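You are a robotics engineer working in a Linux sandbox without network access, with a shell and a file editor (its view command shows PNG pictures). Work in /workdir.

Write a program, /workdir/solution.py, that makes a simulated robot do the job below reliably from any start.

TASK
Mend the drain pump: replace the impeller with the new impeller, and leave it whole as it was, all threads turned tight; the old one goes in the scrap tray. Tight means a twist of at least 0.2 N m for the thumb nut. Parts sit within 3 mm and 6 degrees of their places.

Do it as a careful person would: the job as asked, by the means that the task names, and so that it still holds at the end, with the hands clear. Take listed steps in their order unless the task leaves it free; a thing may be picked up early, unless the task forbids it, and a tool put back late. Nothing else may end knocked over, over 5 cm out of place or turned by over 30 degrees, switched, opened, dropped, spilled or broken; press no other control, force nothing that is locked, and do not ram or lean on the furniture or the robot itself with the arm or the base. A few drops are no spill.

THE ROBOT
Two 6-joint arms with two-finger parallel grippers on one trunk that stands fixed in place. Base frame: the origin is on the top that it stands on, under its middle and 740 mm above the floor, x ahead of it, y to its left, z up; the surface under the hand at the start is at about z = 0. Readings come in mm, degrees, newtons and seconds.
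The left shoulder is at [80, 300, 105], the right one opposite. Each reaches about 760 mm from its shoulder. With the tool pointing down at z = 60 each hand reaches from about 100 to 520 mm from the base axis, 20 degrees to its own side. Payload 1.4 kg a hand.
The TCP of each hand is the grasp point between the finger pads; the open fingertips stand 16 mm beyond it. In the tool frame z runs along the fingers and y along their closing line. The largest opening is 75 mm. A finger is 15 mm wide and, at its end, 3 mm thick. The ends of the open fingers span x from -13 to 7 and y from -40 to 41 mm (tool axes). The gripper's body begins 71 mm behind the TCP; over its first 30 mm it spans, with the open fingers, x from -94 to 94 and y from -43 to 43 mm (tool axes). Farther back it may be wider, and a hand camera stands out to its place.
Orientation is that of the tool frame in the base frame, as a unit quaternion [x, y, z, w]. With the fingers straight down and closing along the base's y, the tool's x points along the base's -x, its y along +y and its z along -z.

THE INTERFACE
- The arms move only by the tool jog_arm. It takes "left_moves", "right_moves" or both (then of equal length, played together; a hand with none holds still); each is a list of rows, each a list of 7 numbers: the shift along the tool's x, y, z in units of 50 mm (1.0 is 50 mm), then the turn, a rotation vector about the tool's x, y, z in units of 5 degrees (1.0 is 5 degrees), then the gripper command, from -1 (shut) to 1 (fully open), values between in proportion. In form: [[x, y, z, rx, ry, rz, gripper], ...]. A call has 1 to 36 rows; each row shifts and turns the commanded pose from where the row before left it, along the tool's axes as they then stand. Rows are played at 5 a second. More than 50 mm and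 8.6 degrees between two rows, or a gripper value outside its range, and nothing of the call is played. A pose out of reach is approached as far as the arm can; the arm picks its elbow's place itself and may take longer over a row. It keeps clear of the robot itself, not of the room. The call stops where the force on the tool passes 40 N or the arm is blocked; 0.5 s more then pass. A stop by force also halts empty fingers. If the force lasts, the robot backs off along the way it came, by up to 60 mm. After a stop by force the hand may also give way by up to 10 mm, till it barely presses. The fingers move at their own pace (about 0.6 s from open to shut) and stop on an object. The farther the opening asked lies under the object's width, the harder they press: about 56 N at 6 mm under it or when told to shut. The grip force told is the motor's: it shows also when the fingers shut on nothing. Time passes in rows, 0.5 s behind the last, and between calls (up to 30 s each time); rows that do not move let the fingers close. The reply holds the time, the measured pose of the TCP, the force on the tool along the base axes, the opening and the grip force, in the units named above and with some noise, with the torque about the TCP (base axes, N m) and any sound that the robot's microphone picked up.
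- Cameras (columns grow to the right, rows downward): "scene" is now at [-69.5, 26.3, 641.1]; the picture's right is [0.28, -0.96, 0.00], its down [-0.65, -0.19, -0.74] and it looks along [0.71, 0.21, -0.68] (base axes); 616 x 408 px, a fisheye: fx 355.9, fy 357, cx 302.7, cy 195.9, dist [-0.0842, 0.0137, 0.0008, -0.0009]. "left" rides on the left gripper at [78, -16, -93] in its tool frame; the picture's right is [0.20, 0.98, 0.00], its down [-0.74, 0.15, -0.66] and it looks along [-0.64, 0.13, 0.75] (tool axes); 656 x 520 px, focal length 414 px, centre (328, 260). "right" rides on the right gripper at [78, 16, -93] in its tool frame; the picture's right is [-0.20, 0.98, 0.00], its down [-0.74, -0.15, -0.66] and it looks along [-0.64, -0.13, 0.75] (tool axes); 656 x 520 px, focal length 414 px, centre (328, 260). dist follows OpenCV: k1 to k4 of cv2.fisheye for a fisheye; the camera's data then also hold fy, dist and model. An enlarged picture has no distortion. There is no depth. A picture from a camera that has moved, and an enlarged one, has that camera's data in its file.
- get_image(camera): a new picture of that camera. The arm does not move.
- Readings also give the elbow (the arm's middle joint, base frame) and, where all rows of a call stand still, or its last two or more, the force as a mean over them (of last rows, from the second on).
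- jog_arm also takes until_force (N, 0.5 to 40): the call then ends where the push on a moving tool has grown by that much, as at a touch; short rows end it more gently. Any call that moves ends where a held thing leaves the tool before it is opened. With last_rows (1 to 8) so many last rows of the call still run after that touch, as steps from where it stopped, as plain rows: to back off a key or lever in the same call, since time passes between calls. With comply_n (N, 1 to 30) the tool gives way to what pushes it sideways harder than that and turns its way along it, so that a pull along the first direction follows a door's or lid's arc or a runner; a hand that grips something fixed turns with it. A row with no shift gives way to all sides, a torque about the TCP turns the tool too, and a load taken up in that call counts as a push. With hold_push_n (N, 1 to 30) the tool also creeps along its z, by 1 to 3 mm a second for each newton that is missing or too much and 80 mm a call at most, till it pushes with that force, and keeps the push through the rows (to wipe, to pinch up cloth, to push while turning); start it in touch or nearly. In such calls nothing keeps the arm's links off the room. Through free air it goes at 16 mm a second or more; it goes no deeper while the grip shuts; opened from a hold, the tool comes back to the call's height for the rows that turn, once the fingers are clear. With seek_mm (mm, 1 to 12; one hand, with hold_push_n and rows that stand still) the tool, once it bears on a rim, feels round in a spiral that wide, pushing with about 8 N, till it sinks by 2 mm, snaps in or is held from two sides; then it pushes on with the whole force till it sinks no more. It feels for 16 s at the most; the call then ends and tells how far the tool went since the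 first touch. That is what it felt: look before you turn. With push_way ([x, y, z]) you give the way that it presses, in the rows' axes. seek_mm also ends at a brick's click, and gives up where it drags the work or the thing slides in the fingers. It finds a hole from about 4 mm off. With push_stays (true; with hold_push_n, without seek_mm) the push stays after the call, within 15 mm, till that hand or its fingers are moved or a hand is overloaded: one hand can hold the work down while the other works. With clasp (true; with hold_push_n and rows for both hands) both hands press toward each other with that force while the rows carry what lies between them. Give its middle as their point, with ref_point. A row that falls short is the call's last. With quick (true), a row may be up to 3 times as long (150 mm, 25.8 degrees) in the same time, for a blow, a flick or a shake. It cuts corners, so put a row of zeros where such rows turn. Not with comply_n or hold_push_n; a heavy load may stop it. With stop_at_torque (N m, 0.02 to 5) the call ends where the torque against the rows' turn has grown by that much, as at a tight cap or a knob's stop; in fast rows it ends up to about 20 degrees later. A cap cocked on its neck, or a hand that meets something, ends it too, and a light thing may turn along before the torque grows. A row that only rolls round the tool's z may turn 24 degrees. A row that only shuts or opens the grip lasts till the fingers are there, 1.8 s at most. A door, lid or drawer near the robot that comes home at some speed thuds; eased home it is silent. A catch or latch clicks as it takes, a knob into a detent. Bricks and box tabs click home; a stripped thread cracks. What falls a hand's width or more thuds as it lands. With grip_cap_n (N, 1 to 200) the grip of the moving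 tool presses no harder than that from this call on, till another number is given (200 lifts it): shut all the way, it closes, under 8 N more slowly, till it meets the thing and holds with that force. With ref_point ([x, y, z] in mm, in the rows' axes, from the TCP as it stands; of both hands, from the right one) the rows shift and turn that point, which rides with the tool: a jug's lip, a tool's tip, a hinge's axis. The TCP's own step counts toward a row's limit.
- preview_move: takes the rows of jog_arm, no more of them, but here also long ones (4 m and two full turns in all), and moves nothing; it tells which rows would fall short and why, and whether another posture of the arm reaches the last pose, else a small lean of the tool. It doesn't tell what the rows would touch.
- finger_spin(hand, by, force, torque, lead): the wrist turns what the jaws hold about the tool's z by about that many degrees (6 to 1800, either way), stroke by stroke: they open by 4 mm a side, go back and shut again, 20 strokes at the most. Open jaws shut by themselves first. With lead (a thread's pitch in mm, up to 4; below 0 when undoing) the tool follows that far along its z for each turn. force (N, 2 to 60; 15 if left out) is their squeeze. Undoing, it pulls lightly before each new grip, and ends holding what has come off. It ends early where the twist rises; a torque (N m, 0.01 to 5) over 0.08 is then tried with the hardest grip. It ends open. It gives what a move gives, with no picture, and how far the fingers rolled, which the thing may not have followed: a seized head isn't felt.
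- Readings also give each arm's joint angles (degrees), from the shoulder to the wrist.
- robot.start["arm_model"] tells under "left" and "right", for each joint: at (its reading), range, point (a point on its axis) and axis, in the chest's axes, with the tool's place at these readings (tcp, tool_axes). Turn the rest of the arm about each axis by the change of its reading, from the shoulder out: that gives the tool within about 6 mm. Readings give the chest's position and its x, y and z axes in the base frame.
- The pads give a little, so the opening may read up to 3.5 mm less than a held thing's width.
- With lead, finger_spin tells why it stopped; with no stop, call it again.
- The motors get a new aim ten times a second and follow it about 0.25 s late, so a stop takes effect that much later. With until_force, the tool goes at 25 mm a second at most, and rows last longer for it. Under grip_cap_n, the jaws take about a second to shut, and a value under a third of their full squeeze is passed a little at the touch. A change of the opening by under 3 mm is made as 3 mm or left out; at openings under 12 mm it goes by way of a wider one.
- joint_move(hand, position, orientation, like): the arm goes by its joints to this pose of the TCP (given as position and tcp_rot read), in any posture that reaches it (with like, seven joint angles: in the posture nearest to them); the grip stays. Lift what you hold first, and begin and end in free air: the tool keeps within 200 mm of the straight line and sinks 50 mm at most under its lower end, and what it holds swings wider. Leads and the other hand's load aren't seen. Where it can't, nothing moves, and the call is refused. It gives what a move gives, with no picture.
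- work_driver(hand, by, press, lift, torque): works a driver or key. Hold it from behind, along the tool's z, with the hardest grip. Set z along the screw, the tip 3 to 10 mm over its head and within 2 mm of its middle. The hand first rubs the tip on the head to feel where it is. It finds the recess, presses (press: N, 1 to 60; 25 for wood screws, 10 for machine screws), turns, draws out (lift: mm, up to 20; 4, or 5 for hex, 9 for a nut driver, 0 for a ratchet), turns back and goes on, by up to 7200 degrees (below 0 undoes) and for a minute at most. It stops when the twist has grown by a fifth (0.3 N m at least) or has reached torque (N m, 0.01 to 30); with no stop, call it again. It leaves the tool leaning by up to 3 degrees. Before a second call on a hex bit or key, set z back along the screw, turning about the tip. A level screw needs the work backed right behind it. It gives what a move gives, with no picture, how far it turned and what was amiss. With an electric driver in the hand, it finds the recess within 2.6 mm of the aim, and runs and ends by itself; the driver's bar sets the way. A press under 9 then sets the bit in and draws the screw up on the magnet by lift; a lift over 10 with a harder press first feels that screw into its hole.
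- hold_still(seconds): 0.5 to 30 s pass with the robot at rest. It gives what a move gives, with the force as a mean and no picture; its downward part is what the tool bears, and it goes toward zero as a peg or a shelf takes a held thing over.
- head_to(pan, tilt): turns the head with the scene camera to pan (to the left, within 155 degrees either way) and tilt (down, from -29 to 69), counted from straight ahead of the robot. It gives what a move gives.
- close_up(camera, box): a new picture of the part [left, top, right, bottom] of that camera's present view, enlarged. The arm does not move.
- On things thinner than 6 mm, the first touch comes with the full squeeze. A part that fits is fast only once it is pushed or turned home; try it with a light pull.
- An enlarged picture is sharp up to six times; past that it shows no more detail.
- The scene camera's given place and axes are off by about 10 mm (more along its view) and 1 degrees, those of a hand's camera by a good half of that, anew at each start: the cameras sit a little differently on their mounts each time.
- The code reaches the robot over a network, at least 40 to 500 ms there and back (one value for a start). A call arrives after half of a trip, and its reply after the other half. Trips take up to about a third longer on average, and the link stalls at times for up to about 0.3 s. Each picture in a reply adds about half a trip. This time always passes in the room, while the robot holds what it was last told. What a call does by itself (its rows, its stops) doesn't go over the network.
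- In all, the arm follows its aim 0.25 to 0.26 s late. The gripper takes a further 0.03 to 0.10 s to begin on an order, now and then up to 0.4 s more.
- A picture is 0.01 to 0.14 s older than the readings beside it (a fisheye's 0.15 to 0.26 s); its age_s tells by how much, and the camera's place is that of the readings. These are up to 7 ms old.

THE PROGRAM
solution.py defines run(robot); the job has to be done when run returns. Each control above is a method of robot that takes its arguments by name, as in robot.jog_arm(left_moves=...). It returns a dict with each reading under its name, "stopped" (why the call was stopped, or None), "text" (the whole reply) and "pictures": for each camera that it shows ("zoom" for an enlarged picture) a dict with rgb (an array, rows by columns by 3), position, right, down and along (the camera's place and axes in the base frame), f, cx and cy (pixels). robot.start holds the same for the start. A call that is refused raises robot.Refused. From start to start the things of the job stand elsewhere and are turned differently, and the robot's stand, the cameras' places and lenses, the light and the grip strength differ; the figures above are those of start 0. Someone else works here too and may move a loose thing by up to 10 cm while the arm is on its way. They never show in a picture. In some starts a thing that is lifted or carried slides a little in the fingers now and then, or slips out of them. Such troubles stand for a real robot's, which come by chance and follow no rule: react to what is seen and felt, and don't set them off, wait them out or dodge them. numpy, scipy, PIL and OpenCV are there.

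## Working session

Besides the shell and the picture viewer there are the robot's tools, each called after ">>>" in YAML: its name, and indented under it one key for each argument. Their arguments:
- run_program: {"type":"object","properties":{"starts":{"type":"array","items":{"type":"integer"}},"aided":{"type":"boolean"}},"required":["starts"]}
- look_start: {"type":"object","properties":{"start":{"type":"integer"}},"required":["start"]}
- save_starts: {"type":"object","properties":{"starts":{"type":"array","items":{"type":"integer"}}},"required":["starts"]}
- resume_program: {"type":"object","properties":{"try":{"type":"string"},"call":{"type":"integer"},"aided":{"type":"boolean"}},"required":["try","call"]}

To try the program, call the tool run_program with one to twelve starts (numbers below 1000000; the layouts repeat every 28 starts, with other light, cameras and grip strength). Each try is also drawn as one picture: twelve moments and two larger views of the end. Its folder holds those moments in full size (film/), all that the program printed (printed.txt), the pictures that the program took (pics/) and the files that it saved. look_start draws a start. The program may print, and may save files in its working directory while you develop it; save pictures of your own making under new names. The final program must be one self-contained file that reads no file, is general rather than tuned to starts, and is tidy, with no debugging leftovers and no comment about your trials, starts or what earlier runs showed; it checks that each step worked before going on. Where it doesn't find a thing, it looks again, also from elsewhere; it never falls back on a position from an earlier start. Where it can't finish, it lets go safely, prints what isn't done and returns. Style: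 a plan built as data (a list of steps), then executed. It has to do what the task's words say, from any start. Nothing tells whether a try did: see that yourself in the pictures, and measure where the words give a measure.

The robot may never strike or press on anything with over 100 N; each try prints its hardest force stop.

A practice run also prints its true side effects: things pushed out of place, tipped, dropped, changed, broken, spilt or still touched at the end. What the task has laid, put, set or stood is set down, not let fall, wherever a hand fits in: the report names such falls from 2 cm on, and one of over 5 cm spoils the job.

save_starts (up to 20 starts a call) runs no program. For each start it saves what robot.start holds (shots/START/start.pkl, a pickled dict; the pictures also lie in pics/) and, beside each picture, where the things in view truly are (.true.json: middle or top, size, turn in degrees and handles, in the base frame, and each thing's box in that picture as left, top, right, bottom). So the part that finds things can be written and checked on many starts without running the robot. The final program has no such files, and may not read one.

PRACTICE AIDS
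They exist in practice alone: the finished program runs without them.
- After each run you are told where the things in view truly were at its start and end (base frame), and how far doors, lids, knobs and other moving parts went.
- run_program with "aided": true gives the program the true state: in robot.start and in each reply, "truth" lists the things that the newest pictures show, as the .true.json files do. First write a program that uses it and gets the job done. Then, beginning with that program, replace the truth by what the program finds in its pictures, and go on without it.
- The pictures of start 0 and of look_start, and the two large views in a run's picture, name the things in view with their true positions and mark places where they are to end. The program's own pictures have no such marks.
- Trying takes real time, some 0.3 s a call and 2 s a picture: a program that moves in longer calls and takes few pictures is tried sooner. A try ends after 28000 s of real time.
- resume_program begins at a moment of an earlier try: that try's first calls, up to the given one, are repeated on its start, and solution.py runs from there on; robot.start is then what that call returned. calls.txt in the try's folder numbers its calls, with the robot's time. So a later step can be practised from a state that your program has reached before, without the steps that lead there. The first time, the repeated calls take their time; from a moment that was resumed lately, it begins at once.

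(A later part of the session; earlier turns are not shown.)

```bash
cd /workdir && cat src/60_bench.py src/70_scout.py
```

```text
# ------------------------------------------------- the bench, and ways over it

OVER_TABLE, OVER_PUMP = 55, STUD_TOP + 12
TILTS = -25, -15, -5, 5, 10, 15, 20, 25, 30, 35
TOO_NEAR, WELL_CLEAR = 4, 20
LEAFLET_DOUBT = 12


def cramp(room):
    """What it costs to work with so many mm of room."""
    return np.exp(-max(room, TOO_NEAR) / 8) + (room < TOO_NEAR) * (10 + min(TOO_NEAR - room, 50) / 10)


class Bench:
    """What is known of the arms and the things, and the planning that goes by it."""

    def __init__(self, robot):
        self.robot, self.things = robot, the_things()
        self.arms = [Arm(robot, side) for side in SIDE]
        self.pump, self.head_error = self.things['pump'], np.eye(4)
        self.setbacks, self.chance = 0, np.random.default_rng(0)
        self.table_end = max(arm.pose[0, 3] for arm in self.arms)
        for part in self.things.values():
            if part.seat and part.name != 'new impeller':
                part.put(part.seat.pose, self.pump)

    def other(self, arm):
        return self.arms[arm is self.arms[0]]

    def carried(self, carrier):
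        return [thing for thing in self.things.values() if thing.on is carrier]

    def whole(self, thing, without=None):
        """A thing's shape with the parts that sit on it."""
        return sum((moved(part.shape, part.at) for part in self.carried(thing) if part is not without), thing.shape)

    def solids(self, without=None):
        return [solid for thing in self.carried(None) if thing.at is not None and thing is not without
                for solid in moved(self.whole(thing, without), thing.at)]

    def whim(self):
        """A random cost, so that a choice that led to a setback isn't simply made again."""
        return .3 * self.setbacks * self.chance.random()

    def clearance(self, arm, opening, solids, floor, other_q, load=()):
        """A function of an arm's readings: how far it is from the robot and from the solids that top a floor."""
        leaflet = self.things['leaflet']
        if leaflet.at is not None:
            solids = solids + moved(grown(LEAFLET[:1], LEAFLET_DOUBT), leaflet.at)
        hand = np.vstack([hand_balls(arm.side, round(opening)), *(thing.balls() for thing in load)])
        robot = Obstacles(STAND + arm_solids(self.other(arm).side, other_q))
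        room = Obstacles([rod('table', 2000, -200, -100), *(s for s in solids if bounds([s])[2, 1] > floor)])

        def clear(q):
            balls, joints = arm_balls(arm.side, q, hand)
            own = Obstacles([strut(*joints[:2], 47)]).gaps(balls[:len(hand)])
            true_balls = arm_balls(arm.side, q + arm.offsets, hand)[0]
            return min(own.min() + TOO_NEAR, robot.gaps(balls).min() + TOO_NEAR, room.gaps(true_balls).min())
        return clear

    def way_clearance(self, arm, other_q):
        solids = [rod('table', 2000, -100, 35), *self.solids()]
        if self.pump.at is not None:
            solids += moved([block('studs', both(STUD + 8), both(28), (0, STUD_TOP))], self.pump.at)
        return self.clearance(arm, max(arm.opening, arm.width), solids, 34, other_q, self.carried(arm))

    def resting(self, arm):
        """Readings that put an arm out of the way."""
        clear = self.way_clearance(arm, self.other(arm).q)
        swings = SIDE[arm.side] * np.array([30, 45, 15, 60, 0])
        options = [inverse(arm.side, pointing_down(arm_root(arm.side) + rz(a) @ [190, 0, 45], a, 10)) for a in swings]
        return max(options, key=lambda q: min(clear(q), 1.5 * WELL_CLEAR))

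    def over_pump(self, place):
        return (abs(act(inv(self.pump.at), place[:3, 3])[:2]) < [75, 50]).all()

    def lift(self, place):
        """How far a thing has to rise from a place before it can travel."""
        return (OVER_PUMP if self.over_pump(place) else OVER_TABLE) - place[2, 3]

    def room_at(self, arm, thing, place, heights=None):
        """A function of the tool's pose on a thing: the room for coming down to it at this place."""
        clear = self.clearance(arm, thing.grasp.opening, self.solids(thing), place[2, 3] + thing.grasp.tips + 1,
                               self.resting(self.other(arm)))

        def room(tool):
            path = [arm.joints(shift(z=z) @ place @ tool) for z in heights or np.linspace(0, self.lift(place), 3)]
            free = min([4 * (min(map(joint_room, path)) - 2.5),
                        *(abs(q - end).max() / 2 - 4 for q in path for end in arm.dead_ends)])
            return free if free < 0 else min(free, *map(clear, path))
        return room

    def choose_grasp(self, thing, goal, spins):
        """The arm and the tool's pose that best take a thing and, if it can be done, also bring it to its goal."""
        options = []
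        for arm in self.arms:
            here, there = self.room_at(arm, thing, thing.pose), spins and self.room_at(arm, thing, goal)
            far = sum(norm((T[:3, 3] - arm_root(arm.side))[:2]) ** 2 for T in (thing.pose, goal)) / 1e6
            for tilt in TILTS:
                arriving = lru_cache(None)(lambda yaw: cramp(there(thing.tool(yaw, tilt))))
                for yaw in thing.grasp.turns:
                    tool = thing.tool(yaw, tilt)
                    room = here(tool)
                    if room > TOO_NEAR / 2:
                        cost = 2 * cramp(room) + min((arriving((yaw + spin) % 360) for spin in spins), default=0)
                        roll = arm.joints(thing.pose @ tool)[5]
                        options.append((cost + far + ((tilt - 12) / 45) ** 2 + (roll / 400) ** 2 + self.whim(), arm, tool))
        if not options:
            raise Trouble(f'no hand can get at the {thing.name}')
        return min(options, key=lambda option: option[0])[1:]

    def choose_spin(self, thing, goal, spins):
        """The room for bringing a held thing to its goal, and the goal's best turn for that."""
        room, arm = self.room_at(thing.on, thing, goal), thing.on
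        options = [(room(frame(rz(spin)) @ inv(thing.at)), goal @ frame(rz(spin))) for spin in spins]
        return min(options, key=lambda o: cramp(o[0]) + (arm.joints(o[1] @ inv(thing.at))[5] / 400) ** 2 + self.whim())

    def choose_spot(self, thing, near):
        """A free place on the table for a held thing, not far from a point."""
        arm, root = thing.on, arm_root(thing.on.side)
        spots = np.array(list(product(np.arange(110, self.table_end - 25, 20), range(-390, 391, 20), [8], [thing.radius])))
        free = Obstacles(self.solids(thing) + STAND).gaps(spots)
        reach = norm(spots[:, :2] - root[:2], 1)
        costs = 6 * np.maximum(60 - free, 0) + norm(spots[:, :2] - near[:2], 1) + 3 * np.maximum(abs(reach - 280) - 80, 0)
        options = []
        for i in np.argsort(costs)[:150:3]:
            room, place = self.choose_spin(thing, standing(spots[i]), range(0, 360, 30))
            options.append((costs[i] / 200 + cramp(room), place))
            if room > WELL_CLEAR:
                break
        return min(options, key=lambda option: option[0])[1]

    def choose_strokes(self, nut):
        """The arm, its tilt and the widest range of headings in which it can turn a nut on its stud."""
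        options = []
        for arm, tilt in product(self.arms, (5, 10, 15)):
            seat = self.pump.at @ nut.seat.pose
            room, way = self.room_at(arm, nut, seat, [2]), act(inv(seat), arm_root(arm.side))
            yaws = np.degrees(np.arctan2(-way[1], -way[0])) + np.arange(-105, 106, 7.5)
            good = np.array([room(nut.tool(yaw, tilt)) > 8 + 3 * self.setbacks for yaw in yaws])
            run = max(np.split(yaws, np.flatnonzero(np.diff(good)) + 1)[int(not good[0])::2], key=len, default=[0])
            options.append((run[-1] - run[0] - 2 * abs(tilt - 10) - norm(way[:2]) / 5, arm, tilt, run[0], run[-1]))
        _, arm, tilt, first, last = max(options, key=lambda option: option[0])
        if last - first < 45:
            raise Trouble(f'no hand can turn the {nut.name}')
        return arm, tilt, first, last

    def choose_lookout(self, arm, point):
        """Readings at which an arm's camera looks at a point from a safe distance, or None."""
        clear = self.way_clearance(arm, self.resting(self.other(arm)))
        poses = [pointing_down([*point[:2], z] - rz(yaw) @ [far, 0, 0], yaw, tilt)
                 for yaw in range(0, 360, 15) for far, tilt in ((150, 10), (210, 10), (210, 25)) for z in (140, 170)]
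        options = [q for q in map(arm.joints, poses) if joint_room(q) > 4 and abs(q[0]) < 100]
        best = max(options, key=lambda q: min(clear(q), 50) - abs(q - arm.q).max() / 10, default=None)
        return best if best is not None and clear(best) > WELL_CLEAR else None

    def route(self, arm, goal):
        """The corners of an arm's way to a goal, well clear of everything once it is away from both ends."""
        clear, start = self.way_clearance(arm, self.other(arm).q), arm.q
        ends = [(q, clear(q) - 2) for q in (start, goal)]

        def free(a, b):
            steps = joint_steps(a, b, 2)
            return all(clear(q) >= min(WELL_CLEAR, *(room + abs(q - end).max() / 2 for end, room in ends))
                       for q in steps[::5] + steps)

        def length(vias):
            return sum(norm((b - a) * [2, 2, 2, 1, 1, .5]) for a, b in zip([start, *vias], [*vias, goal]))

        if free(start, goal):
            return [goal]
        vias = [start + (goal - start) * self.chance.choice([0, .5, 1]) + self.chance.normal(0, size, 6) * [1, 1, 1, 1, .2, 1]
                for size in np.linspace(4, 30, 200 * (1 + self.setbacks))]
        vias = sorted((q for q in vias if joint_room(q) > 3 and clear(q) > WELL_CLEAR), key=lambda q: length([q]))
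        firsts, lasts = [], []
        for q in vias:
            leaves, arrives = free(start, q), free(q, goal)
            if leaves and arrives:
                return [q, goal]
            firsts += [q] * leaves
            lasts += [q] * arrives
        for a, b in sorted(product(firsts, lasts), key=length)[:300]:
            if free(a, b):
                return [a, b, goal]
        raise Trouble(f'the {arm.side} arm has no clear way')


# --------------------------------------------------------- moving and seeing

HEAD_VIEWS = (0, 60), (55, 55), (-55, 55), (0, 38), (125, 64), (-125, 64)


class Scout(Bench):
    """Moves the arms over the bench, and keeps track of the things on it."""

    def way(self, arm, goal):
        """Readings, one for each row, that take an arm to a goal; it goes slower with a load."""
        corners, pace = [arm.q, *self.route(arm, goal)], 3 if self.carried(arm) else 5
        return [q for a, b in zip(corners, corners[1:]) for q in joint_steps(a, b, pace)]

    def swing(self, arm, goal):
        arm.follow(self.way(arm, goal))

    def rest(self, arm):
        goal = self.resting(arm)
        if abs(goal - arm.q).max() > 5:
            self.swing(arm, goal)

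    def travel(self, arm, aim):
        """Bring a tool to the pose that aim() gives, with a last look before it gets over the pump."""
        self.rest(self.other(arm))
        way = np.array(self.way(arm, arm.joints(aim())))
        far = [i for i, q in enumerate(way) if norm((forward(arm.side, q + arm.offsets) - aim())[:3, 3]) > 50]
        if far and self.over_pump(aim()):
            arm.follow(way[:far[-1] + 1])
            self.gauge(arm, 50)
            way = way[far[-1] + 1:] + arm.joints(aim()) - way[-1]
        arm.follow(way)

    def hover(self, arm, thing, tool):
        """Bring open fingers over a thing."""
        arm.opening = thing.grasp.opening
        self.travel(arm, lambda: shift(z=self.lift(thing.pose)) @ thing.pose @ tool)

    def head_views(self):
        for pan, tilt in HEAD_VIEWS:
            self.robot.head_to(pan=pan, tilt=tilt)
            view = View(self.robot, 'scene')
            view.camera = self.head_error @ view.camera
            yield view

    def hand_views(self, points):
        for point in points:
            for arm in sorted(self.arms, key=lambda arm: norm(arm_root(arm.side) - point)):
                q = self.choose_lookout(arm, point)
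                if q is not None:
                    self.rest(self.other(arm))
                    self.swing(arm, q)
                    yield View(self.robot, arm.side, arm.pose @ arm.eye)

    def all_views(self, near):
        if near is not None:
            arm = min(self.arms, key=lambda arm: norm((arm.pose - near)[:3, 3]))
            yield View(self.robot, arm.side, arm.pose @ arm.eye)
            yield from self.hand_views([near[:3, 3]])
        for arm in self.arms:
            self.rest(arm)
        yield from self.head_views()
        yield from self.hand_views([act(self.pump.at, (x, y, 0)) for x, y in ((0, 100), (0, -100), (130, 0), (-130, 0))])
        yield from self.hand_views([np.array([x, y, 0]) for x, y in product((150, 350), (-400, -200, 200, 400))])

    def search(self, things, views, enough):
        """Look for those of the things whose place isn't known, in one view after another, till each scores enough."""
        scores = {thing: FOUND for thing in things if thing.at is None}
        while min(scores.values(), default=1) <= enough and (view := next(views, None)):
            arms = [solid for arm in self.arms if arm.side != view.name for solid in arm_solids(arm.side, arm.q)]
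            robot = [MAST, *grown(arms, -14)]
            for thing, score in scores.items():
                if score <= enough:
                    scores[thing] = self.search_view(thing, view, self.solids(thing) + robot, score)

    def search_view(self, thing, view, known, best):
        """Place a thing where it shows best in a view, if that beats the best score so far. Returns the new best."""
        for spot in view.spots(thing.cue, known)[:4]:
            score, place = view.examine(thing, self.whole(thing), spot, known)
            refuted = view.name == 'scene' and any(norm((place - T)[:3, 3]) < 15 for T in thing.not_at)
            if score > best and not refuted:
                best = score
                thing.put(place)
            if best > SURELY_FOUND:
                break
        return best

    def find(self, thing):
        """Make sure that a thing's place is known."""
        if thing.at is None and thing.last_seen is not None and self.over_pump(thing.last_seen):
            self.search_seat(thing)
        self.search([thing], self.all_views(thing.last_seen), FOUND)
        if thing.at is None:
            raise Trouble(f'the {thing.name} is nowhere to be seen')

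    def search_seat(self, part):
        """See whether a part that got away over the pump sits on it."""
        part.put(shift(z=part.seat.stays / 2) @ part.seat.pose, self.pump)
        try:
            arm, tool = self.choose_grasp(part, part.pose, ())
            self.hover(arm, part, tool)
            if not self.check_seat(arm, arm.look(), part, 50):
                part.put(None)
        except (Trouble, self.robot.Refused):
            part.put(None)
            raise

    def others(self, picture, *shown):
        return [(thing.shape, inv(picture.camera) @ thing.pose)
                for thing in self.things.values() if thing.at is not None and thing not in shown]

    def see(self, arm, picture, thing, wide, slack=0, without=None):
        """Sight a thing on the table with its parts; it may be so many pixels or mm from its place."""
        parts = [part for part in self.carried(thing) if part is not without]
        fit, thing.at = arm.sight(picture, self.whole(thing, without), thing.at, self.others(picture, thing, *parts),
                                  wide, spread(slack, slack, 0, 0, 0, slack / 3))
        return fit.score > SEEN

    def faces_back(self, picture, thing):
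        """Tells whether a housing's spout shows on the side opposite to where it is expected."""
        poses = [inv(picture.camera) @ thing.pose @ frame(rz(turn)) for turn in (0, 180)]
        ahead, back = (picture.support(picture.edges([thing.spout], T, [(thing.shape, T)])) for T in poses)
        return back > ahead + 15

    def measure(self, picture, thing, cov, loose_cov, turns):
        """The score and the pose of a thing in the frame of what carries it. It may have shifted or turned."""
        others, expected = self.others(picture, thing), inv(picture.camera) @ thing.pose
        edges_at = partial(picture.edges, thing.shape, others=others)
        fit = picture.fit(edges_at, expected, cov)
        if fit.score < SURELY_FOUND:
            shifted = picture.fit(edges_at, expected, loose_cov, 40, (.96, 1, 1.04), turns)
            fit = shifted if shifted.score > fit.score + .05 else fit
        return fit.score, inv(thing.on.pose) @ picture.camera @ fit.pose

    def measure_grip(self, thing, picture):
        """Measure how a held thing sits in the fingers, where it may roll and pivot. Tells whether it shows there."""
        pivots = Rotation.from_rotvec(np.outer(range(-12, 13, 4), thing.at[1, :3]), degrees=True).as_matrix()
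        turns = [pivot @ rz(roll) for pivot in pivots for roll in range(-28, 29, 4) if abs(roll) <= thing.period / 2]
        score, at = self.measure(picture, thing, spread(2, 2, 2, 1, 1, 1), spread(4, 4, 4, 3, 3, 3), turns)
        if score > SEEN:
            thing.at = at
        return score > SEEN

    def check_grip(self, thing, picture):
        if not thing.on.holds(thing) or not self.measure_grip(thing, picture):
            raise Trouble(f'the {thing.name} is not in the fingers as it should be')

    def gauge(self, arm, wide=30):
        """Sight the pump, and measure what the arm holds in the same picture. Tells whether the pump was seen."""
        picture = arm.look()
        seen = self.see(arm, picture, self.pump, wide)
        for thing in self.carried(arm):
            self.check_grip(thing, picture)
        return seen

    def check_seat(self, arm, picture, part, wide):
        """Measure how a part sits on the pump: an impeller's heading, or else the height. Tells whether it is there."""
        if not self.see(arm, picture, self.pump, wide, without=part):
            raise Trouble('the pump is not seen')
        turns = map(rz, range(-30, 30, 10) if part.seat.pressed else [0])
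        score, at = self.measure(picture, part, spread(.8, .8, 2, .3, .3, 3), spread(1, 1, 6, 1, 1, 4), turns)
        if score > SEEN and part.seat.pressed:
            part.at = frame(rz(heading(at)), part.at[:3, 3])
        elif score > SEEN:
            rise = at[2, 3] - part.seat.pose[2, 3]
            rise = max(rise, 0) if part.seat.stays or rise > HOME else 0
            part.at = shift(z=rise - part.rise) @ part.at
        return score > SEEN

    def sight_again(self, arm, thing, wide=30, slack=0):
        """Sight a thing on the table or a part on the pump; if it's gone, forget its place."""
        picture = arm.look(thing.cue.lens)
        if thing.on is self.pump:
            there = self.check_seat(arm, picture, thing, wide)
        else:
            there = self.see(arm, picture, thing, wide, slack)
        if not there:
            thing.not_at.append(thing.pose)
            thing.lose()
            raise Trouble(f'the {thing.name} is not where it was')
        if thing.spout and self.faces_back(picture, thing):
            thing.at = thing.at @ frame(rz(180))
            raise Trouble(f'the {thing.name} faces the other way')
```

```bash
cd /workdir && cat src/75_skills.py src/80_plan.py
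```

```text
# ------------------------------------------------------------------ the work

TIGHT = .38  # N m; the task's measure, with a margin for what the motors can feel


class Strokes:
    """An arm's turns round a nut, between a first and a last heading; toward the last one undoes it."""

    def __init__(self, nut, arm, tilt, first, last):
        self.nut, self.arm, self.tilt, self.first, self.last = nut, arm, tilt, first, last
        self.most = int(10 * 360 / (last - first))

    def turn(self, to, rise=0, **options):
        """Turn the tool to a heading. Returns False if a torque stopped it."""
        arm, nut, middle = self.arm, self.nut, (self.first + self.last) / 2
        now = middle + wrap(heading(inv(nut.pose) @ arm.pose) - 180 - middle)
        yaws = np.linspace(now, to, int(abs(to - now) / 22) + 2)[1:]
        path = [arm.joints(shift(z=rise) @ nut.pose @ nut.tool(yaw, self.tilt)) for yaw in yaws]
        return arm.follow(path, quick=True, **options)

    def twists(self, start, end):
        """Tighten from one heading to another in small steps, and read the twist after each."""
        for yaw in np.arange(start - 7.5, end, -7.5):
            self.turn(yaw)
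            yield self.arm.moment[2]


class Mechanic(Scout):
    """The steps of the job. Each goes on from whatever state it finds, and raises Trouble if it didn't work."""

    def look_round(self, *things):
        self.search(things, self.head_views(), SURELY_FOUND)
        if self.pump.at is None:
            for arm in self.arms:
                self.rest(arm)
            raise Trouble('the pump is nowhere to be seen')

    def get_bearings(self):
        """Measure each hand's camera and, by the pump, the errors of each arm and of the head."""
        for arm in self.arms:
            self.rest(arm)
        arms = sorted(self.arms, key=lambda arm: norm(arm_root(arm.side) - self.pump.at[:3, 3]))
        for arm in arms:
            if arm.eye is arm.mount:
                arm.find_eye()
            lookout, before = self.choose_lookout(arm, self.pump.at[:3, 3]), self.pump.at
            if lookout is not None:
                self.rest(self.other(arm))
                self.swing(arm, lookout)
                if arm.eye is arm.mount and not arm.find_eye():
                    raise Trouble(f'the {arm.side} camera does not show its fingers well')
                if not self.see(arm, arm.look(), self.pump, 110, 25 if arm is arms[0] else 5):
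                    raise Trouble('the pump is not where it seemed to be')
            error = self.pump.at @ inv(before)
            self.head_error = error @ self.head_error
            for thing in self.carried(None):
                if thing.at is not None and thing is not self.pump:
                    thing.put(error @ thing.at)

    def come_down(self, arm, thing, tool):
        """Bring open fingers round a thing, sighting it on the way."""
        def at(height):
            return shift(z=height) @ thing.pose @ tool

        self.hover(arm, thing, tool)
        self.sight_again(arm, thing, 60, 12)
        if self.room_at(arm, thing, thing.pose)(tool) < 0:
            raise Trouble(f'the {thing.name} has to be taken another way')
        above, top = thing.box[2, 1] - thing.grasp.tips + 6, self.lift(thing.pose)
        if top > above + 12 or arm.miss(at(top))[1] > 3:
            arm.line(at(min(above, top)))
            self.sight_again(arm, thing, slack=1)
        arm.line(at(0), 8)
        self.sight_again(arm, thing, slack=1)
        if arm.pose[2, 3] > at(7)[2, 3]:
            raise Trouble(f'the fingers do not get round the {thing.name}')
        arm.nudge(at(0), 1.2)

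    def take(self, thing, goal=None, spins=()):
        """Get hold of a thing, if possible so that it can be brought to a goal."""
        self.find(thing)
        if thing.on not in self.arms:
            arm, tool = self.choose_grasp(thing, thing.pose if goal is None else goal, spins)
            self.come_down(arm, thing, tool)
            arm.grip(thing)
            tool = arm.pose
            if not arm.pull(thing.grasp.pull):
                raise Trouble(f'the {thing.name} does not come off')
            self.lift_off(arm, thing, tool)

    def lift_off(self, arm, thing, tool):
        """Lift a thing that was gripped with the tool at this pose, and has come free."""
        place = thing.pose
        thing.put(inv(tool) @ place, arm)
        arm.line(shift(z=self.lift(place)) @ tool, 8)
        self.check_grip(thing, arm.look())

    def carry(self, thing, place):
        """Bring a held thing over a place."""
        self.travel(thing.on, lambda: shift(z=self.lift(place)) @ place @ inv(thing.at))

    def let_go(self, thing, place, on=None):
        arm = thing.on
        arm.relax()
        arm.fingers(thing.grasp.opening)
        thing.put(inv(on.pose) @ place if on else place, on)
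        arm.line(shift(z=self.lift(place)) @ arm.pose, 12)

    def set_down(self, thing, place):
        """Stand a held thing on a place under it."""
        arm = thing.on
        self.measure_grip(thing, arm.look())
        if not arm.holds(thing) or abs(arm.lower(place @ inv(thing.at))) > 12:
            raise Trouble(f'the {thing.name} does not come down as it should')
        self.let_go(thing, standing(thing.pose[:2, 3], heading(thing.pose), place[2, 3]))
        self.sight_again(arm, thing, slack=3)

    def park(self, thing, near):
        place = self.choose_spot(thing, near[:3, 3])
        self.carry(thing, place)
        self.set_down(thing, place)

    def fetch(self, thing, goal, spins):
        """Bring a thing over a goal, by way of the table if no one grasp will do. Returns the goal as it is turned."""
        for _ in range(3):
            self.take(thing, goal, spins)
            room, place = self.choose_spin(thing, goal, spins)
            if room > TOO_NEAR:
                self.carry(thing, place)
                return place
            self.park(thing, goal)
        raise Trouble(f'no hand can bring the {thing.name} to its place')

    def set_aside(self, part):
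        self.find(part)
        if part.on:
            self.take(part)
            self.park(part, self.pump.at)

    def scrap(self, part, tray):
        self.find(tray)
        self.find(part)
        if part.on or (abs(act(inv(tray.at), part.at[:3, 3])[:2]) > tray.box[:2, 1]).any():
            self.fetch(part, tray.at @ shift(z=TRAY_FLOOR), ALL_ROUND)
            self.sight_again(part.on, tray, 60, 12)
            self.set_down(part, standing(tray.at[:2, 3], heading(part.pose), TRAY_FLOOR))

    def line_up(self, part, place):
        """Bring a held part to a place on the pump, the last bit straight down."""
        arm = part.on
        for height in 14, 5:
            if height == 5 or part.pose[2, 3] > place[2, 3] + height + 4:
                arm.line(shift(z=height) @ place @ inv(part.at), 8)
                self.gauge(arm)
        for _ in range(4):
            over = arm.raised(place @ inv(part.at), 5)
            if arm.miss(over)[1] < .7:
                break
            arm.nudge(over, .45)
            self.gauge(arm)
        arm.line(arm.raised(arm.pose, place[2, 3] - part.pose[2, 3] - 3))

    def slip_on(self, part, seat):
        """Lower a held part over the studs or the shaft."""
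        arm, meets, stays = part.on, part.seat.meets, part.seat.stays
        if not self.gauge(arm, 40):
            raise Trouble('the pump is not seen')
        error = np.zeros(3)
        for aside in (0, 0), (0, 0), (0, 0), (1.3, 0), (-1.3, 0), (0, 1.3), (0, -1.3):
            place = shift(*error) @ seat @ shift(*aside)
            if part.pose[2, 3] > seat[2, 3] + meets - 5:
                self.line_up(part, place @ shift(z=meets))
            arm.lower(place @ shift(z=stays) @ inv(part.at), beyond=8)
            self.gauge(arm)
            rise = part.pose[2, 3] - seat[2, 3]
            if rise - error[2] < stays + NEARLY_HOME:
                return
            if abs(rise - meets) < 5:
                # It stands on the rim, whose height is known: so far is the camera's distance off.
                ray = (part.pose - arm.pose @ arm.eye)[:3, 3]
                error = ray * (rise - meets) / ray[2] * [.7, .7, 1]
        raise Trouble(f'the {part.name} does not go on')

    def press_home(self, part):
        arm, tool = part.on, part.on.pose
        for force in range(10, 53, 6):
            if 'snap' not in arm.heard:
                arm.press(tool, force)
        if 'snap' not in arm.heard:
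            raise Trouble(f'the {part.name} does not snap home')

    def fit(self, part):
        """Put a part on the pump; a nut is left loose on its stud."""
        self.find(part)
        if not part.in_place:
            seat = self.fetch(part, self.pump.at @ part.seat.pose, range(0, 360, part.period))
            arm, arm.heard = part.on, ''
            self.slip_on(part, seat)
            if part.seat.pressed:
                self.press_home(part)
            self.let_go(part, seat @ shift(z=0 if part.seat.pressed else part.seat.stays), self.pump)
            self.sight_again(arm, part)
            if not part.in_place:
                raise Trouble(f'the {part.name} sits too high')

    def reach_nut(self, nut):
        """Bring open fingers round a nut on its stud."""
        strokes = Strokes(nut, *self.choose_strokes(nut))
        room = self.room_at(strokes.arm, nut, nut.pose)
        tools = [nut.tool(yaw, strokes.tilt) for yaw in np.linspace(strokes.first, strokes.last, 9)]
        self.come_down(strokes.arm, nut, max(tools, key=room))
        return strokes

    def regrip(self, strokes, yaw):
        """Open, turn back to a heading and measure the nut."""
        strokes.arm.opening = strokes.nut.grasp.opening
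        strokes.turn(yaw, wait=3)
        self.sight_again(strokes.arm, strokes.nut)
        strokes.arm.nudge(strokes.nut.pose @ strokes.nut.tool(yaw, strokes.tilt), 2)
        strokes.arm.grip(strokes.nut)

    def leave_nut(self, strokes):
        strokes.nut.put(strokes.nut.seat.pose, self.pump)
        self.withdraw(strokes.arm)

    def unscrew(self, nut):
        self.find(nut)
        if nut.on is self.pump:
            strokes = self.reach_nut(nut)
            arm = strokes.arm
            for _ in range(strokes.most):
                self.regrip(strokes, strokes.first)
                strokes.turn(strokes.last, 1)
                tool = arm.pose
                if nut.rise > nut.seat.stays - 2.2 and arm.holds(nut) and arm.pull(9):
                    return self.lift_off(arm, nut, tool)
            raise Trouble(f'the {nut.name} does not come off')

    def run_down(self, nut):
        self.fit(nut)
        strokes = self.reach_nut(nut)
        for _ in range(strokes.most):
            self.regrip(strokes, strokes.last)
            if not strokes.turn(strokes.first, -2, stop_at_torque=.35) and nut.rise < HOME:
                return self.leave_nut(strokes)
        raise Trouble(f'the {nut.name} does not run down its stud')

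    def tighten(self, nut):
        strokes = self.reach_nut(nut)
        strokes.turn(strokes.last)
        idle = np.median(list(strokes.twists(strokes.last, strokes.last - 40)))
        for _ in range(4):
            self.regrip(strokes, strokes.last)
            felt = []
            for twist_felt in strokes.twists(strokes.last, strokes.first):
                felt.append(twist_felt - idle)
                if len(felt) > 2 and np.mean(felt[-3:]) > TIGHT and nut.rise < HOME:
                    return self.leave_nut(strokes)
        raise Trouble(f'the {nut.name} does not get tight')

    def withdraw(self, arm):
        """Let go of anything that isn't carried, and rise clear of the work."""
        load = self.carried(arm)
        if not load and arm.opening < arm.width - 2:
            arm.relax()
            arm.fingers(min(arm.width + 17, OPEN))
        lowest = load[0].pose if load else arm.pose @ shift(z=22)
        rise = self.lift(lowest) if self.pump.at is not None else 0
        if rise > 3:
            arm.line(shift(z=rise) @ arm.pose, 10)

    def recover(self):
        """After trouble: note what was dropped, get the hands clear, and set down what sits badly in them."""
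        for arm in self.arms:
            for thing in self.carried(arm):
                if not arm.holds(thing):
                    thing.lose()
            self.withdraw(arm)
            for thing in self.carried(arm):
                if not self.measure_grip(thing, arm.look()):
                    self.park(thing, thing.pose)

    def clear_hands(self):
        for arm in self.arms:
            for thing in self.carried(arm):
                self.park(thing, thing.pose)
        for arm in self.arms:
            self.rest(arm)


# ------------------------------------------------------------------ the plan

PLAN = [
    (Mechanic.look_round, 'pump', 'scrap tray', 'leaflet', 'new impeller'),
    (Mechanic.get_bearings,),
    (Mechanic.find, 'scrap tray'),
    (Mechanic.find, 'new impeller'),
    (Mechanic.unscrew, 'first thumb nut'),
    (Mechanic.set_aside, 'first thumb nut'),
    (Mechanic.unscrew, 'second thumb nut'),
    (Mechanic.set_aside, 'second thumb nut'),
    (Mechanic.set_aside, 'lint chamber'),
    (Mechanic.set_aside, 'volute'),
    (Mechanic.scrap, 'old impeller', 'scrap tray'),
    (Mechanic.fit, 'new impeller'),
    (Mechanic.fit, 'volute'),
    (Mechanic.fit, 'lint chamber'),
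    (Mechanic.run_down, 'first thumb nut'),
    (Mechanic.run_down, 'second thumb nut'),
    (Mechanic.tighten, 'second thumb nut'),
    (Mechanic.tighten, 'first thumb nut'),
    (Mechanic.clear_hands,)]
TRIES = 8


def in_words(step):
    action, *names = step
    return f"{action.__name__.replace('_', ' ')} {', '.join(names)}".strip()


def attempt(mechanic, step):
    """Do a step, with fresh tries after trouble. Tells whether it worked."""
    action, *names = step
    for setbacks in range(TRIES):
        mechanic.setbacks = setbacks
        try:
            if setbacks:
                mechanic.recover()
            action(mechanic, *(mechanic.things[name] for name in names))
            return True
        except (Trouble, mechanic.robot.Refused) as trouble:
            print(f'{in_words(step)}: {trouble}')
    return False


def run(robot):
    mechanic = Mechanic(robot)
    for done, step in enumerate(PLAN):
        if not attempt(mechanic, step):
            attempt(mechanic, (Mechanic.recover,))
            attempt(mechanic, PLAN[-1])
            print('Not done:', '; '.join(map(in_words, PLAN[done:-1])))
            return
    print('The pump has its new impeller and is closed tight; the old one is in the scrap tray.')
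```

```bash
cd /workdir && diff -r /tmp/src_031 src | head -400; cat dev/dbg.py dev/full.py
```

```text
diff -r /tmp/src_031/30_vision.py src/30_vision.py
5a6
> SEEN, FOUND, SURELY_FOUND = .5, .6, .75  # scores of a fit
108a110,116
> 
>     def support(self, edges):
>         """Roughly, how many more edge points the picture bears out than not."""
>         if not len(edges.points):
>             return 0
>         goals, strength = self.match(edges, 3)
>         return (strength * (norm(goals - edges.pixels, 1) < 2) - .45) @ edges.weights
diff -r /tmp/src_031/40_arm.py src/40_arm.py
15c15
<         self.q, self.play, self.heard = None, np.zeros(6), ''
---
>         self.q, self.play, self.heard, self.dead_ends = None, np.zeros(6), '', []
59c59
<             if reply['stopped'] or 'out of reach' in reply['text']:
---
>             if reply['stopped']:
61c61
<                 if 'stop_at_torque' in options and reply['stopped']:
---
>                 if 'stop_at_torque' in options:
63c63,67
<                 raise Trouble(f"the {self.side} arm was stopped ({reply['stopped'] or 'out of reach'})")
---
>                 raise Trouble(reply['stopped'])
>             if 'out of reach' in reply['text']:
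>                 self.resume_command()
>                 self.dead_ends.append(self.q)
>                 raise Trouble(f'the {self.side} arm cannot go on this way')
75,77d78
<     def swing(self, q):
<         self.follow(joint_steps(self.q, q, 5))
< 
167c168
<     def sight(self, picture, shape, place, others=(), wide=0, slack=np.zeros((6, 6))):
---
>     def sight(self, picture, shape, place, others, wide, slack):
174,175c175,179
<         fit = picture.fit(lambda T: picture.edges(shape, T, others), expected, prior, wide)
<         if fit.score > .5:
---
>         edges_at = partial(picture.edges, shape, others=others)
>         fit = picture.fit(edges_at, expected, prior)
>         if fit.score < SURELY_FOUND:
>             fit = picture.fit(edges_at, expected, prior, wide)
>         if fit.score > SEEN:
diff -r /tmp/src_031/50_things.py src/50_things.py
9c9
< # how far over it it stays when let go, and whether it has to be pressed home.
---
> # how far over it it comes to rest, and whether it has to be pressed home from there.
10a11
> HOME, NEARLY_HOME = 2.5, 3.8
26c27
<     return cv2.morphologyEx(rgb, cv2.MORPH_CLOSE, np.ones((5, 5)))
---
>     return cv2.morphologyEx(rgb, cv2.MORPH_CLOSE, np.ones((21, 21)))
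32,33c33,35
<     def __init__(self, name, shape, cue, period=360, grasp=None, seat=None):
<         self.name, self.shape, self.cue, self.period, self.grasp, self.seat = name, shape, cue, period, grasp, seat
---
>     def __init__(self, name, shape, cue, period=360, grasp=None, seat=None, spout=None):
>         self.name, self.shape, self.cue, self.period = name, shape, cue, period
>         self.grasp, self.seat, self.spout = grasp, seat, spout
54a57,63
>     @property
>     def in_place(self):
>         """Whether it sits on the pump, the right way round and as low as it can be put."""
>         if not isinstance(self.on, Thing) or self.spout and abs(heading(self.at)) > 90:
>             return False
>         return self.rise < (1 if self.seat.pressed else self.seat.stays + NEARLY_HOME)
> 
72c81
<     shaft = Seat(shift(z=64), 15, 0, True)
---
>     shaft = Seat(shift(z=64), 15, 3.5, True)
79,80c88,89
<         Thing('volute', VOLUTE, Cue((115, 120, 125), 22, 28), 360, body, Seat(shift(z=65), 73, 0, False)),
<         Thing('lint chamber', CHAMBER, Cue(blue, 22, 28), 360, body, Seat(shift(z=95), 43, 0, False)),
---
>         Thing('volute', VOLUTE, Cue((115, 120, 125), 22, 28), 360, body, Seat(shift(z=65), 73, 0, False), VOLUTE[2]),
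>         Thing('lint chamber', CHAMBER, Cue(blue, 22, 28), 360, body, Seat(shift(z=95), 43, 0, False), CHAMBER[2]),
141c150
<                               spread(25, 25, 15, 2, 2, 10), reach * picture.f / norm(away), scales, map(rz, turns))
---
>                               spread(25, 25, 20, 1.5, 1.5, 10), reach * picture.f / norm(away), scales, map(rz, turns))
144c153,154
<         return fit.score * (fit.count > 40), place
---
>         in_sight = fit.count / max(len(picture.edges(shape, fit.pose).points), 80)
>         return fit.score * min(in_sight / .6, 1), place
diff -r /tmp/src_031/60_bench.py src/60_bench.py
88c88,89
<             free = 4 * (min(map(joint_room, path)) - 2.5)
---
>             free = min([4 * (min(map(joint_room, path)) - 2.5),
>                         *(abs(q - end).max() / 2 - 4 for q in path for end in arm.dead_ends)])
157c158
<         """Readings through which an arm gets to a goal, well clear of everything once it is away from both ends."""
---
>         """The corners of an arm's way to a goal, well clear of everything once it is away from both ends."""
diff -r /tmp/src_031/70_scout.py src/70_scout.py
4,5d3
< SEEN, FOUND, SURELY_FOUND = .5, .6, .75
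< HOME, NEARLY_HOME = 2.5, 3.8
10a9,13
>     def way(self, arm, goal):
>         """Readings, one for each row, that take an arm to a goal; it goes slower with a load."""
>         corners, pace = [arm.q, *self.route(arm, goal)], 3 if self.carried(arm) else 5
>         return [q for a, b in zip(corners, corners[1:]) for q in joint_steps(a, b, pace)]
> 
12,13c15
<         for q in self.route(arm, goal):
<             arm.swing(q)
---
>         arm.follow(self.way(arm, goal))
23,28c25,28
<         *vias, goal = self.route(arm, arm.joints(aim()))
<         for q in vias:
<             arm.swing(q)
<         far = norm((aim() - arm.pose)[:3, 3])
<         if far > 90 and self.over_pump(aim()):
<             arm.swing(goal + (arm.q - goal) * 60 / far)
---
>         way = np.array(self.way(arm, arm.joints(aim())))
>         far = [i for i, q in enumerate(way) if norm((forward(arm.side, q + arm.offsets) - aim())[:3, 3]) > 50]
>         if far and self.over_pump(aim()):
>             arm.follow(way[:far[-1] + 1])
30c30,31
<         arm.swing(arm.joints(aim()))
---
>             way = way[far[-1] + 1:] + arm.joints(aim()) - way[-1]
>         arm.follow(way)
54a56,57
>             arm = min(self.arms, key=lambda arm: norm((arm.pose - near)[:3, 3]))
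>             yield View(self.robot, arm.side, arm.pose @ arm.eye)
66c69,70
<             robot = [MAST, *(solid for arm in self.arms if arm.side != view.name for solid in arm_solids(arm.side, arm.q))]
---
>             arms = [solid for arm in self.arms if arm.side != view.name for solid in arm_solids(arm.side, arm.q)]
>             robot = [MAST, *grown(arms, -14)]
97c101
<             if not self.check_seat(arm, part, 50):
---
>             if not self.check_seat(arm, arm.look(), part, 50):
107,109c111,112
<     def see(self, arm, thing, wide=0, slack=0, without=None, picture=None):
<         """Sight a thing that stands on the table, with its parts; it may be so many mm from its place."""
<         picture = picture or arm.look(thing.cue.lens)
---
>     def see(self, arm, picture, thing, wide, slack=0, without=None):
>         """Sight a thing on the table with its parts; it may be so many pixels or mm from its place."""
114a118,123
>     def faces_back(self, picture, thing):
>         """Tells whether a housing's spout shows on the side opposite to where it is expected."""
>         poses = [inv(picture.camera) @ thing.pose @ frame(rz(turn)) for turn in (0, 180)]
>         ahead, back = (picture.support(picture.edges([thing.spout], T, [(thing.shape, T)])) for T in poses)
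>         return back > ahead + 15
> 
138c147
<     def gauge(self, arm, wide=0):
---
>     def gauge(self, arm, wide=30):
141c150
<         seen = self.see(arm, self.pump, wide, picture=picture)
---
>         seen = self.see(arm, picture, self.pump, wide)
146,149c155,157
<     def check_seat(self, arm, part, wide=0):
<         """Measure how a part sits on the pump. Tells whether it is there."""
<         picture = arm.look()
<         if not self.see(arm, self.pump, wide, without=part, picture=picture):
---
>     def check_seat(self, arm, picture, part, wide):
>         """Measure how a part sits on the pump: an impeller's heading, or else the height. Tells whether it is there."""
>         if not self.see(arm, picture, self.pump, wide, without=part):
153,156c161,166
<         if score > SEEN:
<             seat, rise = part.seat, at[2, 3] - part.seat.pose[2, 3]
<             rise = max(rise, 0) if seat.stays or rise > HOME else 0
<             part.at = shift(z=rise) @ seat.pose @ frame(rz(heading(at) if seat.pressed else 0))
---
>         if score > SEEN and part.seat.pressed:
>             part.at = frame(rz(heading(at)), part.at[:3, 3])
>         elif score > SEEN:
>             rise = at[2, 3] - part.seat.pose[2, 3]
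>             rise = max(rise, 0) if part.seat.stays or rise > HOME else 0
>             part.at = shift(z=rise - part.rise) @ part.at
157a168,184
> 
>     def sight_again(self, arm, thing, wide=30, slack=0):
>         """Sight a thing on the table or a part on the pump; if it's gone, forget its place."""
>         picture = arm.look(thing.cue.lens)
>         if thing.on is self.pump:
>             there = self.check_seat(arm, picture, thing, wide)
>         else:
>             there = self.see(arm, picture, thing, wide, slack)
>         if not there:
>             thing.not_at.append(thing.pose)
>             thing.lose()
>             raise Trouble(f'the {thing.name} is not where it was')
>         if thing.spout and self.faces_back(picture, thing):
>             thing.at = thing.at @ frame(rz(180))
>             raise Trouble(f'the {thing.name} faces the other way')
> 
> 
diff -r /tmp/src_031/75_skills.py src/75_skills.py
52c52
<                 if not self.see(arm, self.pump, 110, 25 if arm is arms[0] else 5):
---
>                 if not self.see(arm, arm.look(), self.pump, 110, 25 if arm is arms[0] else 5):
60,70d59
<     def sight_again(self, arm, thing, wide=0, slack=0):
<         """Sight a thing on the table or a part on the pump; if it's gone, forget its place."""
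<         if thing.on is self.pump:
<             there = self.check_seat(arm, thing, wide)
<         else:
<             there = self.see(arm, thing, wide, slack)
<         if not there:
<             thing.not_at.append(thing.pose)
<             thing.lose()
<             raise Trouble(f'the {thing.name} is not where it was')
< 
72a62,64
>         def at(height):
>             return shift(z=height) @ thing.pose @ tool
> 
77,83c69,77
<         above = thing.box[2, 1] - thing.grasp.tips + 6
<         if self.lift(thing.pose) > above + 12:
<             arm.line(shift(z=above) @ thing.pose @ tool)
<             self.sight_again(arm, thing, 25, 1)
<         arm.line(thing.pose @ tool, 8)
<         self.sight_again(arm, thing, 0, 1)
<         arm.nudge(thing.pose @ tool, 1.2)
---
>         above, top = thing.box[2, 1] - thing.grasp.tips + 6, self.lift(thing.pose)
>         if top > above + 12 or arm.miss(at(top))[1] > 3:
>             arm.line(at(min(above, top)))
>             self.sight_again(arm, thing, slack=1)
>         arm.line(at(0), 8)
>         self.sight_again(arm, thing, slack=1)
>         if arm.pose[2, 3] > at(7)[2, 3]:
>             raise Trouble(f'the fingers do not get round the {thing.name}')
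>         arm.nudge(at(0), 1.2)
122c116
<         self.sight_again(arm, thing, 30, 3)
---
>         self.sight_again(arm, thing, slack=3)
200,202d193
<         def is_on():
<             return part.on is self.pump and part.rise < part.seat.stays + NEARLY_HOME
< 
204c195
<         if not is_on():
---
>         if not part.in_place:
210c201
<             self.let_go(part, seat @ shift(z=part.seat.stays), self.pump)
---
>             self.let_go(part, seat @ shift(z=0 if part.seat.pressed else part.seat.stays), self.pump)
212c203
<             if not is_on():
---
>             if not part.in_place:
diff -r /tmp/src_031/80_plan.py src/80_plan.py
23c23
< TRIES = 5
---
> TRIES = 8
# development only: logging, overlays
import pickle, sys, time, os
np.set_printoptions(precision=2,suppress=True,linewidth=200)
LOGF=open('log.txt','a') if os.path.basename(os.getcwd()).count('_start') else sys.stdout
def log(*a): print(*a,file=LOGF,flush=True)
def overlay(pic,edges_at,fit,scale=1):
    im=cv2.resize((255*(pic.rgb/255.)**.8).astype('uint8'),None,fx=scale,fy=scale,interpolation=cv2.INTER_CUBIC)
    e=edges_at(fit.pose)
    if len(e.points):
        g,w=pic.match(e,2); ok=(norm(g-e.pixels,1)<1)&(w>0)
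        for p,o in zip(e.pixels,ok): cv2.circle(im,tuple(int(x) for x in ((p+.5)*scale-.5)*16),12,(0,255,0) if o else (255,0,255),-1,cv2.LINE_AA,4)
    return im
class Rec:
    n=0; truth=None
    def __init__(s,robot):
        s.r=robot; s.start=robot.start; s.Refused=robot.Refused; s.calls=[]; s.last=robot.start; s.truth=robot.start.get('truth')
    def __getattr__(s,name):
        def f(**k):
            try: r=getattr(s.r,name)(**k)
            except s.Refused as e:
                log('REFUSED',name,e); raise
            Rec.n+=1
            e={a:b for a,b in r.items() if a!='pictures'}
            if r.get('truth'): s.truth=r['truth']
            with open('calls.pkl','ab') as F: pickle.dump((Rec.n,name,k,e),F)
            h=k.get('hand') or ('left' if 'left_moves' in k else 'right' if 'right_moves' in k else None)
            opts={a:b for a,b in k.items() if not a.endswith('moves') and a not in('hand','position','orientation')}
            if h and h+'_position' in r:
                extra=[l for l in r['text'].split('\n') if not l.startswith(('t:','left_','right_','chest','head pan')) and 'joints allow' not in l]
                log(f"#{Rec.n} t{r['t']} {name[:6]} {h[0]} n{len(k.get(h+'_moves',[]))}",r[h+'_position'],'F',r[h+'_force'],r[h+'_moment'],'w',r[h+'_width'],r[h+'_grip_force'],opts or '',*extra)
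                s.last=r
            else: log(f'#{Rec.n}',name,opts)
            for p in r.get('pictures',{}).values(): p['n']=Rec.n
            return r
        return f
_init=Picture.__init__
def _i(s,d,*a): _init(s,d,*a); s.n=d.get('n',0); s.k=0; s.data=d
Picture.__init__=_i
_fit=Picture.fit
def _f(s,edges_at,expected,cov,*a,**k):
    t=time.time(); f=_fit(s,edges_at,expected,cov,*a,**k); s.k+=1
    log(f'   fit {s.n}.{s.k} {sys._getframe(1).f_code.co_name} score {f.score:.2f} n {f.count} moved',untwist(inv(expected)@f.pose),'sd',np.sqrt(np.diag(f.cov)),f'{time.time()-t:.1f}s')
    if LOGF is not sys.stdout: cv2.imwrite(f'fit{s.n:04d}_{s.k}.jpg',overlay(s,edges_at,f)[...,::-1],[1,92])
    return f
Picture.fit=_f
def true(robot,name): return [t for t in robot.truth if t['name']==name]
def tell(robot,*names):
    log('   TRUTH',[(t['name'],t['centre'],t['yaw'],t['tilt']) for t in robot.truth if 'centre' in t and any(n in t['name'] for n in names)])
def keep(name,**k): pickle.dump(k,open(name+'.pkl','wb'))
def keep_view(name,arm,pic,**k): keep(name,data=pic.data,camera=pic.camera,hidden=pic.hidden,eye=arm.eye,pose=arm.pose,width=arm.width,**k)
def save_arm(name,*arms,**k): keep(name,arms=[{a:b for a,b in x.__dict__.items() if a!='robot'} for x in arms],n=Rec.n,**k); log('SAVED',name,'at call',Rec.n)
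def load_arm(path,robot):
    d=pickle.load(open(path,'rb')); out=[]
    for a in d['arms']: x=Arm.__new__(Arm); x.__dict__.update(a); x.robot=robot; out.append(x)
    Rec.n=d['n']; return out,d
def pumpshape(n):
    parts=[BASE,moved(VOLUTE,shift(z=65)),moved(CHAMBER,shift(z=95)),moved(NUT,shift(STUD,0,125)),moved(NUT,shift(-STUD,0,125))]
    return sum(parts[:n],[])

# development harness
_attempt,_run=attempt,run
def state(m): return dict(arms=[{a:b for a,b in x.__dict__.items() if a!='robot'} for x in m.arms],things={n:dict(at=t.at,on=None if t.on is None else getattr(t.on,'side',None) or t.on.name,last_seen=t.last_seen,not_at=t.not_at) for n,t in m.things.items()},head_error=m.head_error,table_end=m.table_end,n=Rec.n)
def restore(robot,path):
    d=pickle.load(open(path,'rb')); m=Mechanic.__new__(Mechanic); m.robot=robot; m.things=the_things(); m.pump=m.things['pump']; m.head_error=d['head_error']; m.table_end=d['table_end']; m.arms=[]; m.setbacks=0; m.chance=np.random.default_rng(0); m.head_error=m.head_error if m.head_error.ndim==2 else shift(*m.head_error)
    for a in d['arms']: x=Arm.__new__(Arm); x.play=np.zeros(6); x.dead_ends=[]; x.__dict__.update(a); x.robot=robot; m.arms.append(x)
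    for n,t in d['things'].items():
        m.things[n].__dict__.update(t); m.things[n].on={None:None,'left':m.arms[0],'right':m.arms[1],**m.things}[t['on']]
    Rec.n=d['n']; return m
_print=print
def print(*a,**k):
    _print(*a,**k)
    if not k: _print('!!',*a,file=LOGF,flush=True)
def attempt(m,step):
    i=PLAN.index(step) if step in PLAN else 99; keep(f'step{i}',**state(m)); log(f'==== STEP {i} {in_words(step)} at call {Rec.n} t{m.robot.last["t"]} wall {time.time()-T0:.0f}')
    ok=_attempt(m,step)
    log('   BELIEF',[(n[:9],t.pose[:3,3].round(1).tolist(),round(heading(t.pose))) for n,t in m.things.items() if t.at is not None]); log('   offsets',[a.offsets for a in m.arms])
    if m.robot.truth: tell(m.robot,'')
    return ok
def traced(cls,*names):
    for name in names:
        def wrapit(f,name):
            def g(s,*a,**k):
                log('  >',name,*[getattr(x,'name',None) or getattr(x,'side','') for x in a]); r=f(s,*a,**k)
                if name in('gauge','check_grip') :
                    for t in s.things.values():
                        if t.on in s.arms and t.seat is not None and name=='gauge': log('    miss',untwist(inv(s.pump.at@t.seat.pose)@t.pose))
                elif name=='check_seat': log('  < seat',r,round(a[2].rise,2),[(t['centre'],t['yaw']) for t in s.robot.truth or [] if t['name'][-3:]==a[2].name[-3:] and t['centre'][2]>50])
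                elif isinstance(r,(float,bool,tuple)): log('  <',name,[getattr(x,'side',x) if not isinstance(x,np.ndarray) else (x[:3,3].round(0),round(heading(x))) for x in r] if isinstance(r,tuple) else r)
                return r
            g.__name__=name; return g
        setattr(cls,name,wrapit(getattr(cls,name),name))
traced(Mechanic,'come_down','lift_off','carry','let_go','set_down','line_up','slip_on','press_home','withdraw','recover','gauge','check_seat','choose_grasp','choose_spin','choose_strokes','search_view')
_follow=Arm.follow
def _fo(s,path,*a,**k):
    q0=s.q.copy(); r=_follow(s,path,*a,**k)
    with open('follow.pkl','ab') as F: pickle.dump(dict(n=Rec.n,side=s.side,q0=q0,path=path,q=s.q,cmd=inverse(s.side,s.command),opening=s.opening,width=s.width,opts=k,who=sys._getframe(1).f_code.co_name),F)
    return r
Arm.follow=_fo
_sight=Arm.sight
def _si(s,picture,shape,place,*a,**k):
    o=s.offsets.copy(); fit,p=_sight(s,picture,shape,place,*a,**k)
    with open('sight.pkl','ab') as F: pickle.dump(dict(n=Rec.n,side=s.side,q=s.q,before=o,offsets=s.offsets,fit=tuple(fit),place=p,eye=s.eye,solids=len(shape),width=s.width,opening=s.opening),F)
    return fit,p
Arm.sight=_si
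T0=time.time()
RESUME=None; UNTIL=99
def run(robot):
    r=Rec(robot)
    if RESUME is None and UNTIL==99: return _run(r)
    m=restore(r,RESUME) if RESUME else Mechanic(r); k=int(RESUME.split('step')[-1][:-4]) if RESUME else 0
    for step in PLAN[k:UNTIL]:
        if not attempt(m,step): print('GAVE UP'); return
    keep(f'step{UNTIL}',**state(m)); log('END at call',Rec.n)
```

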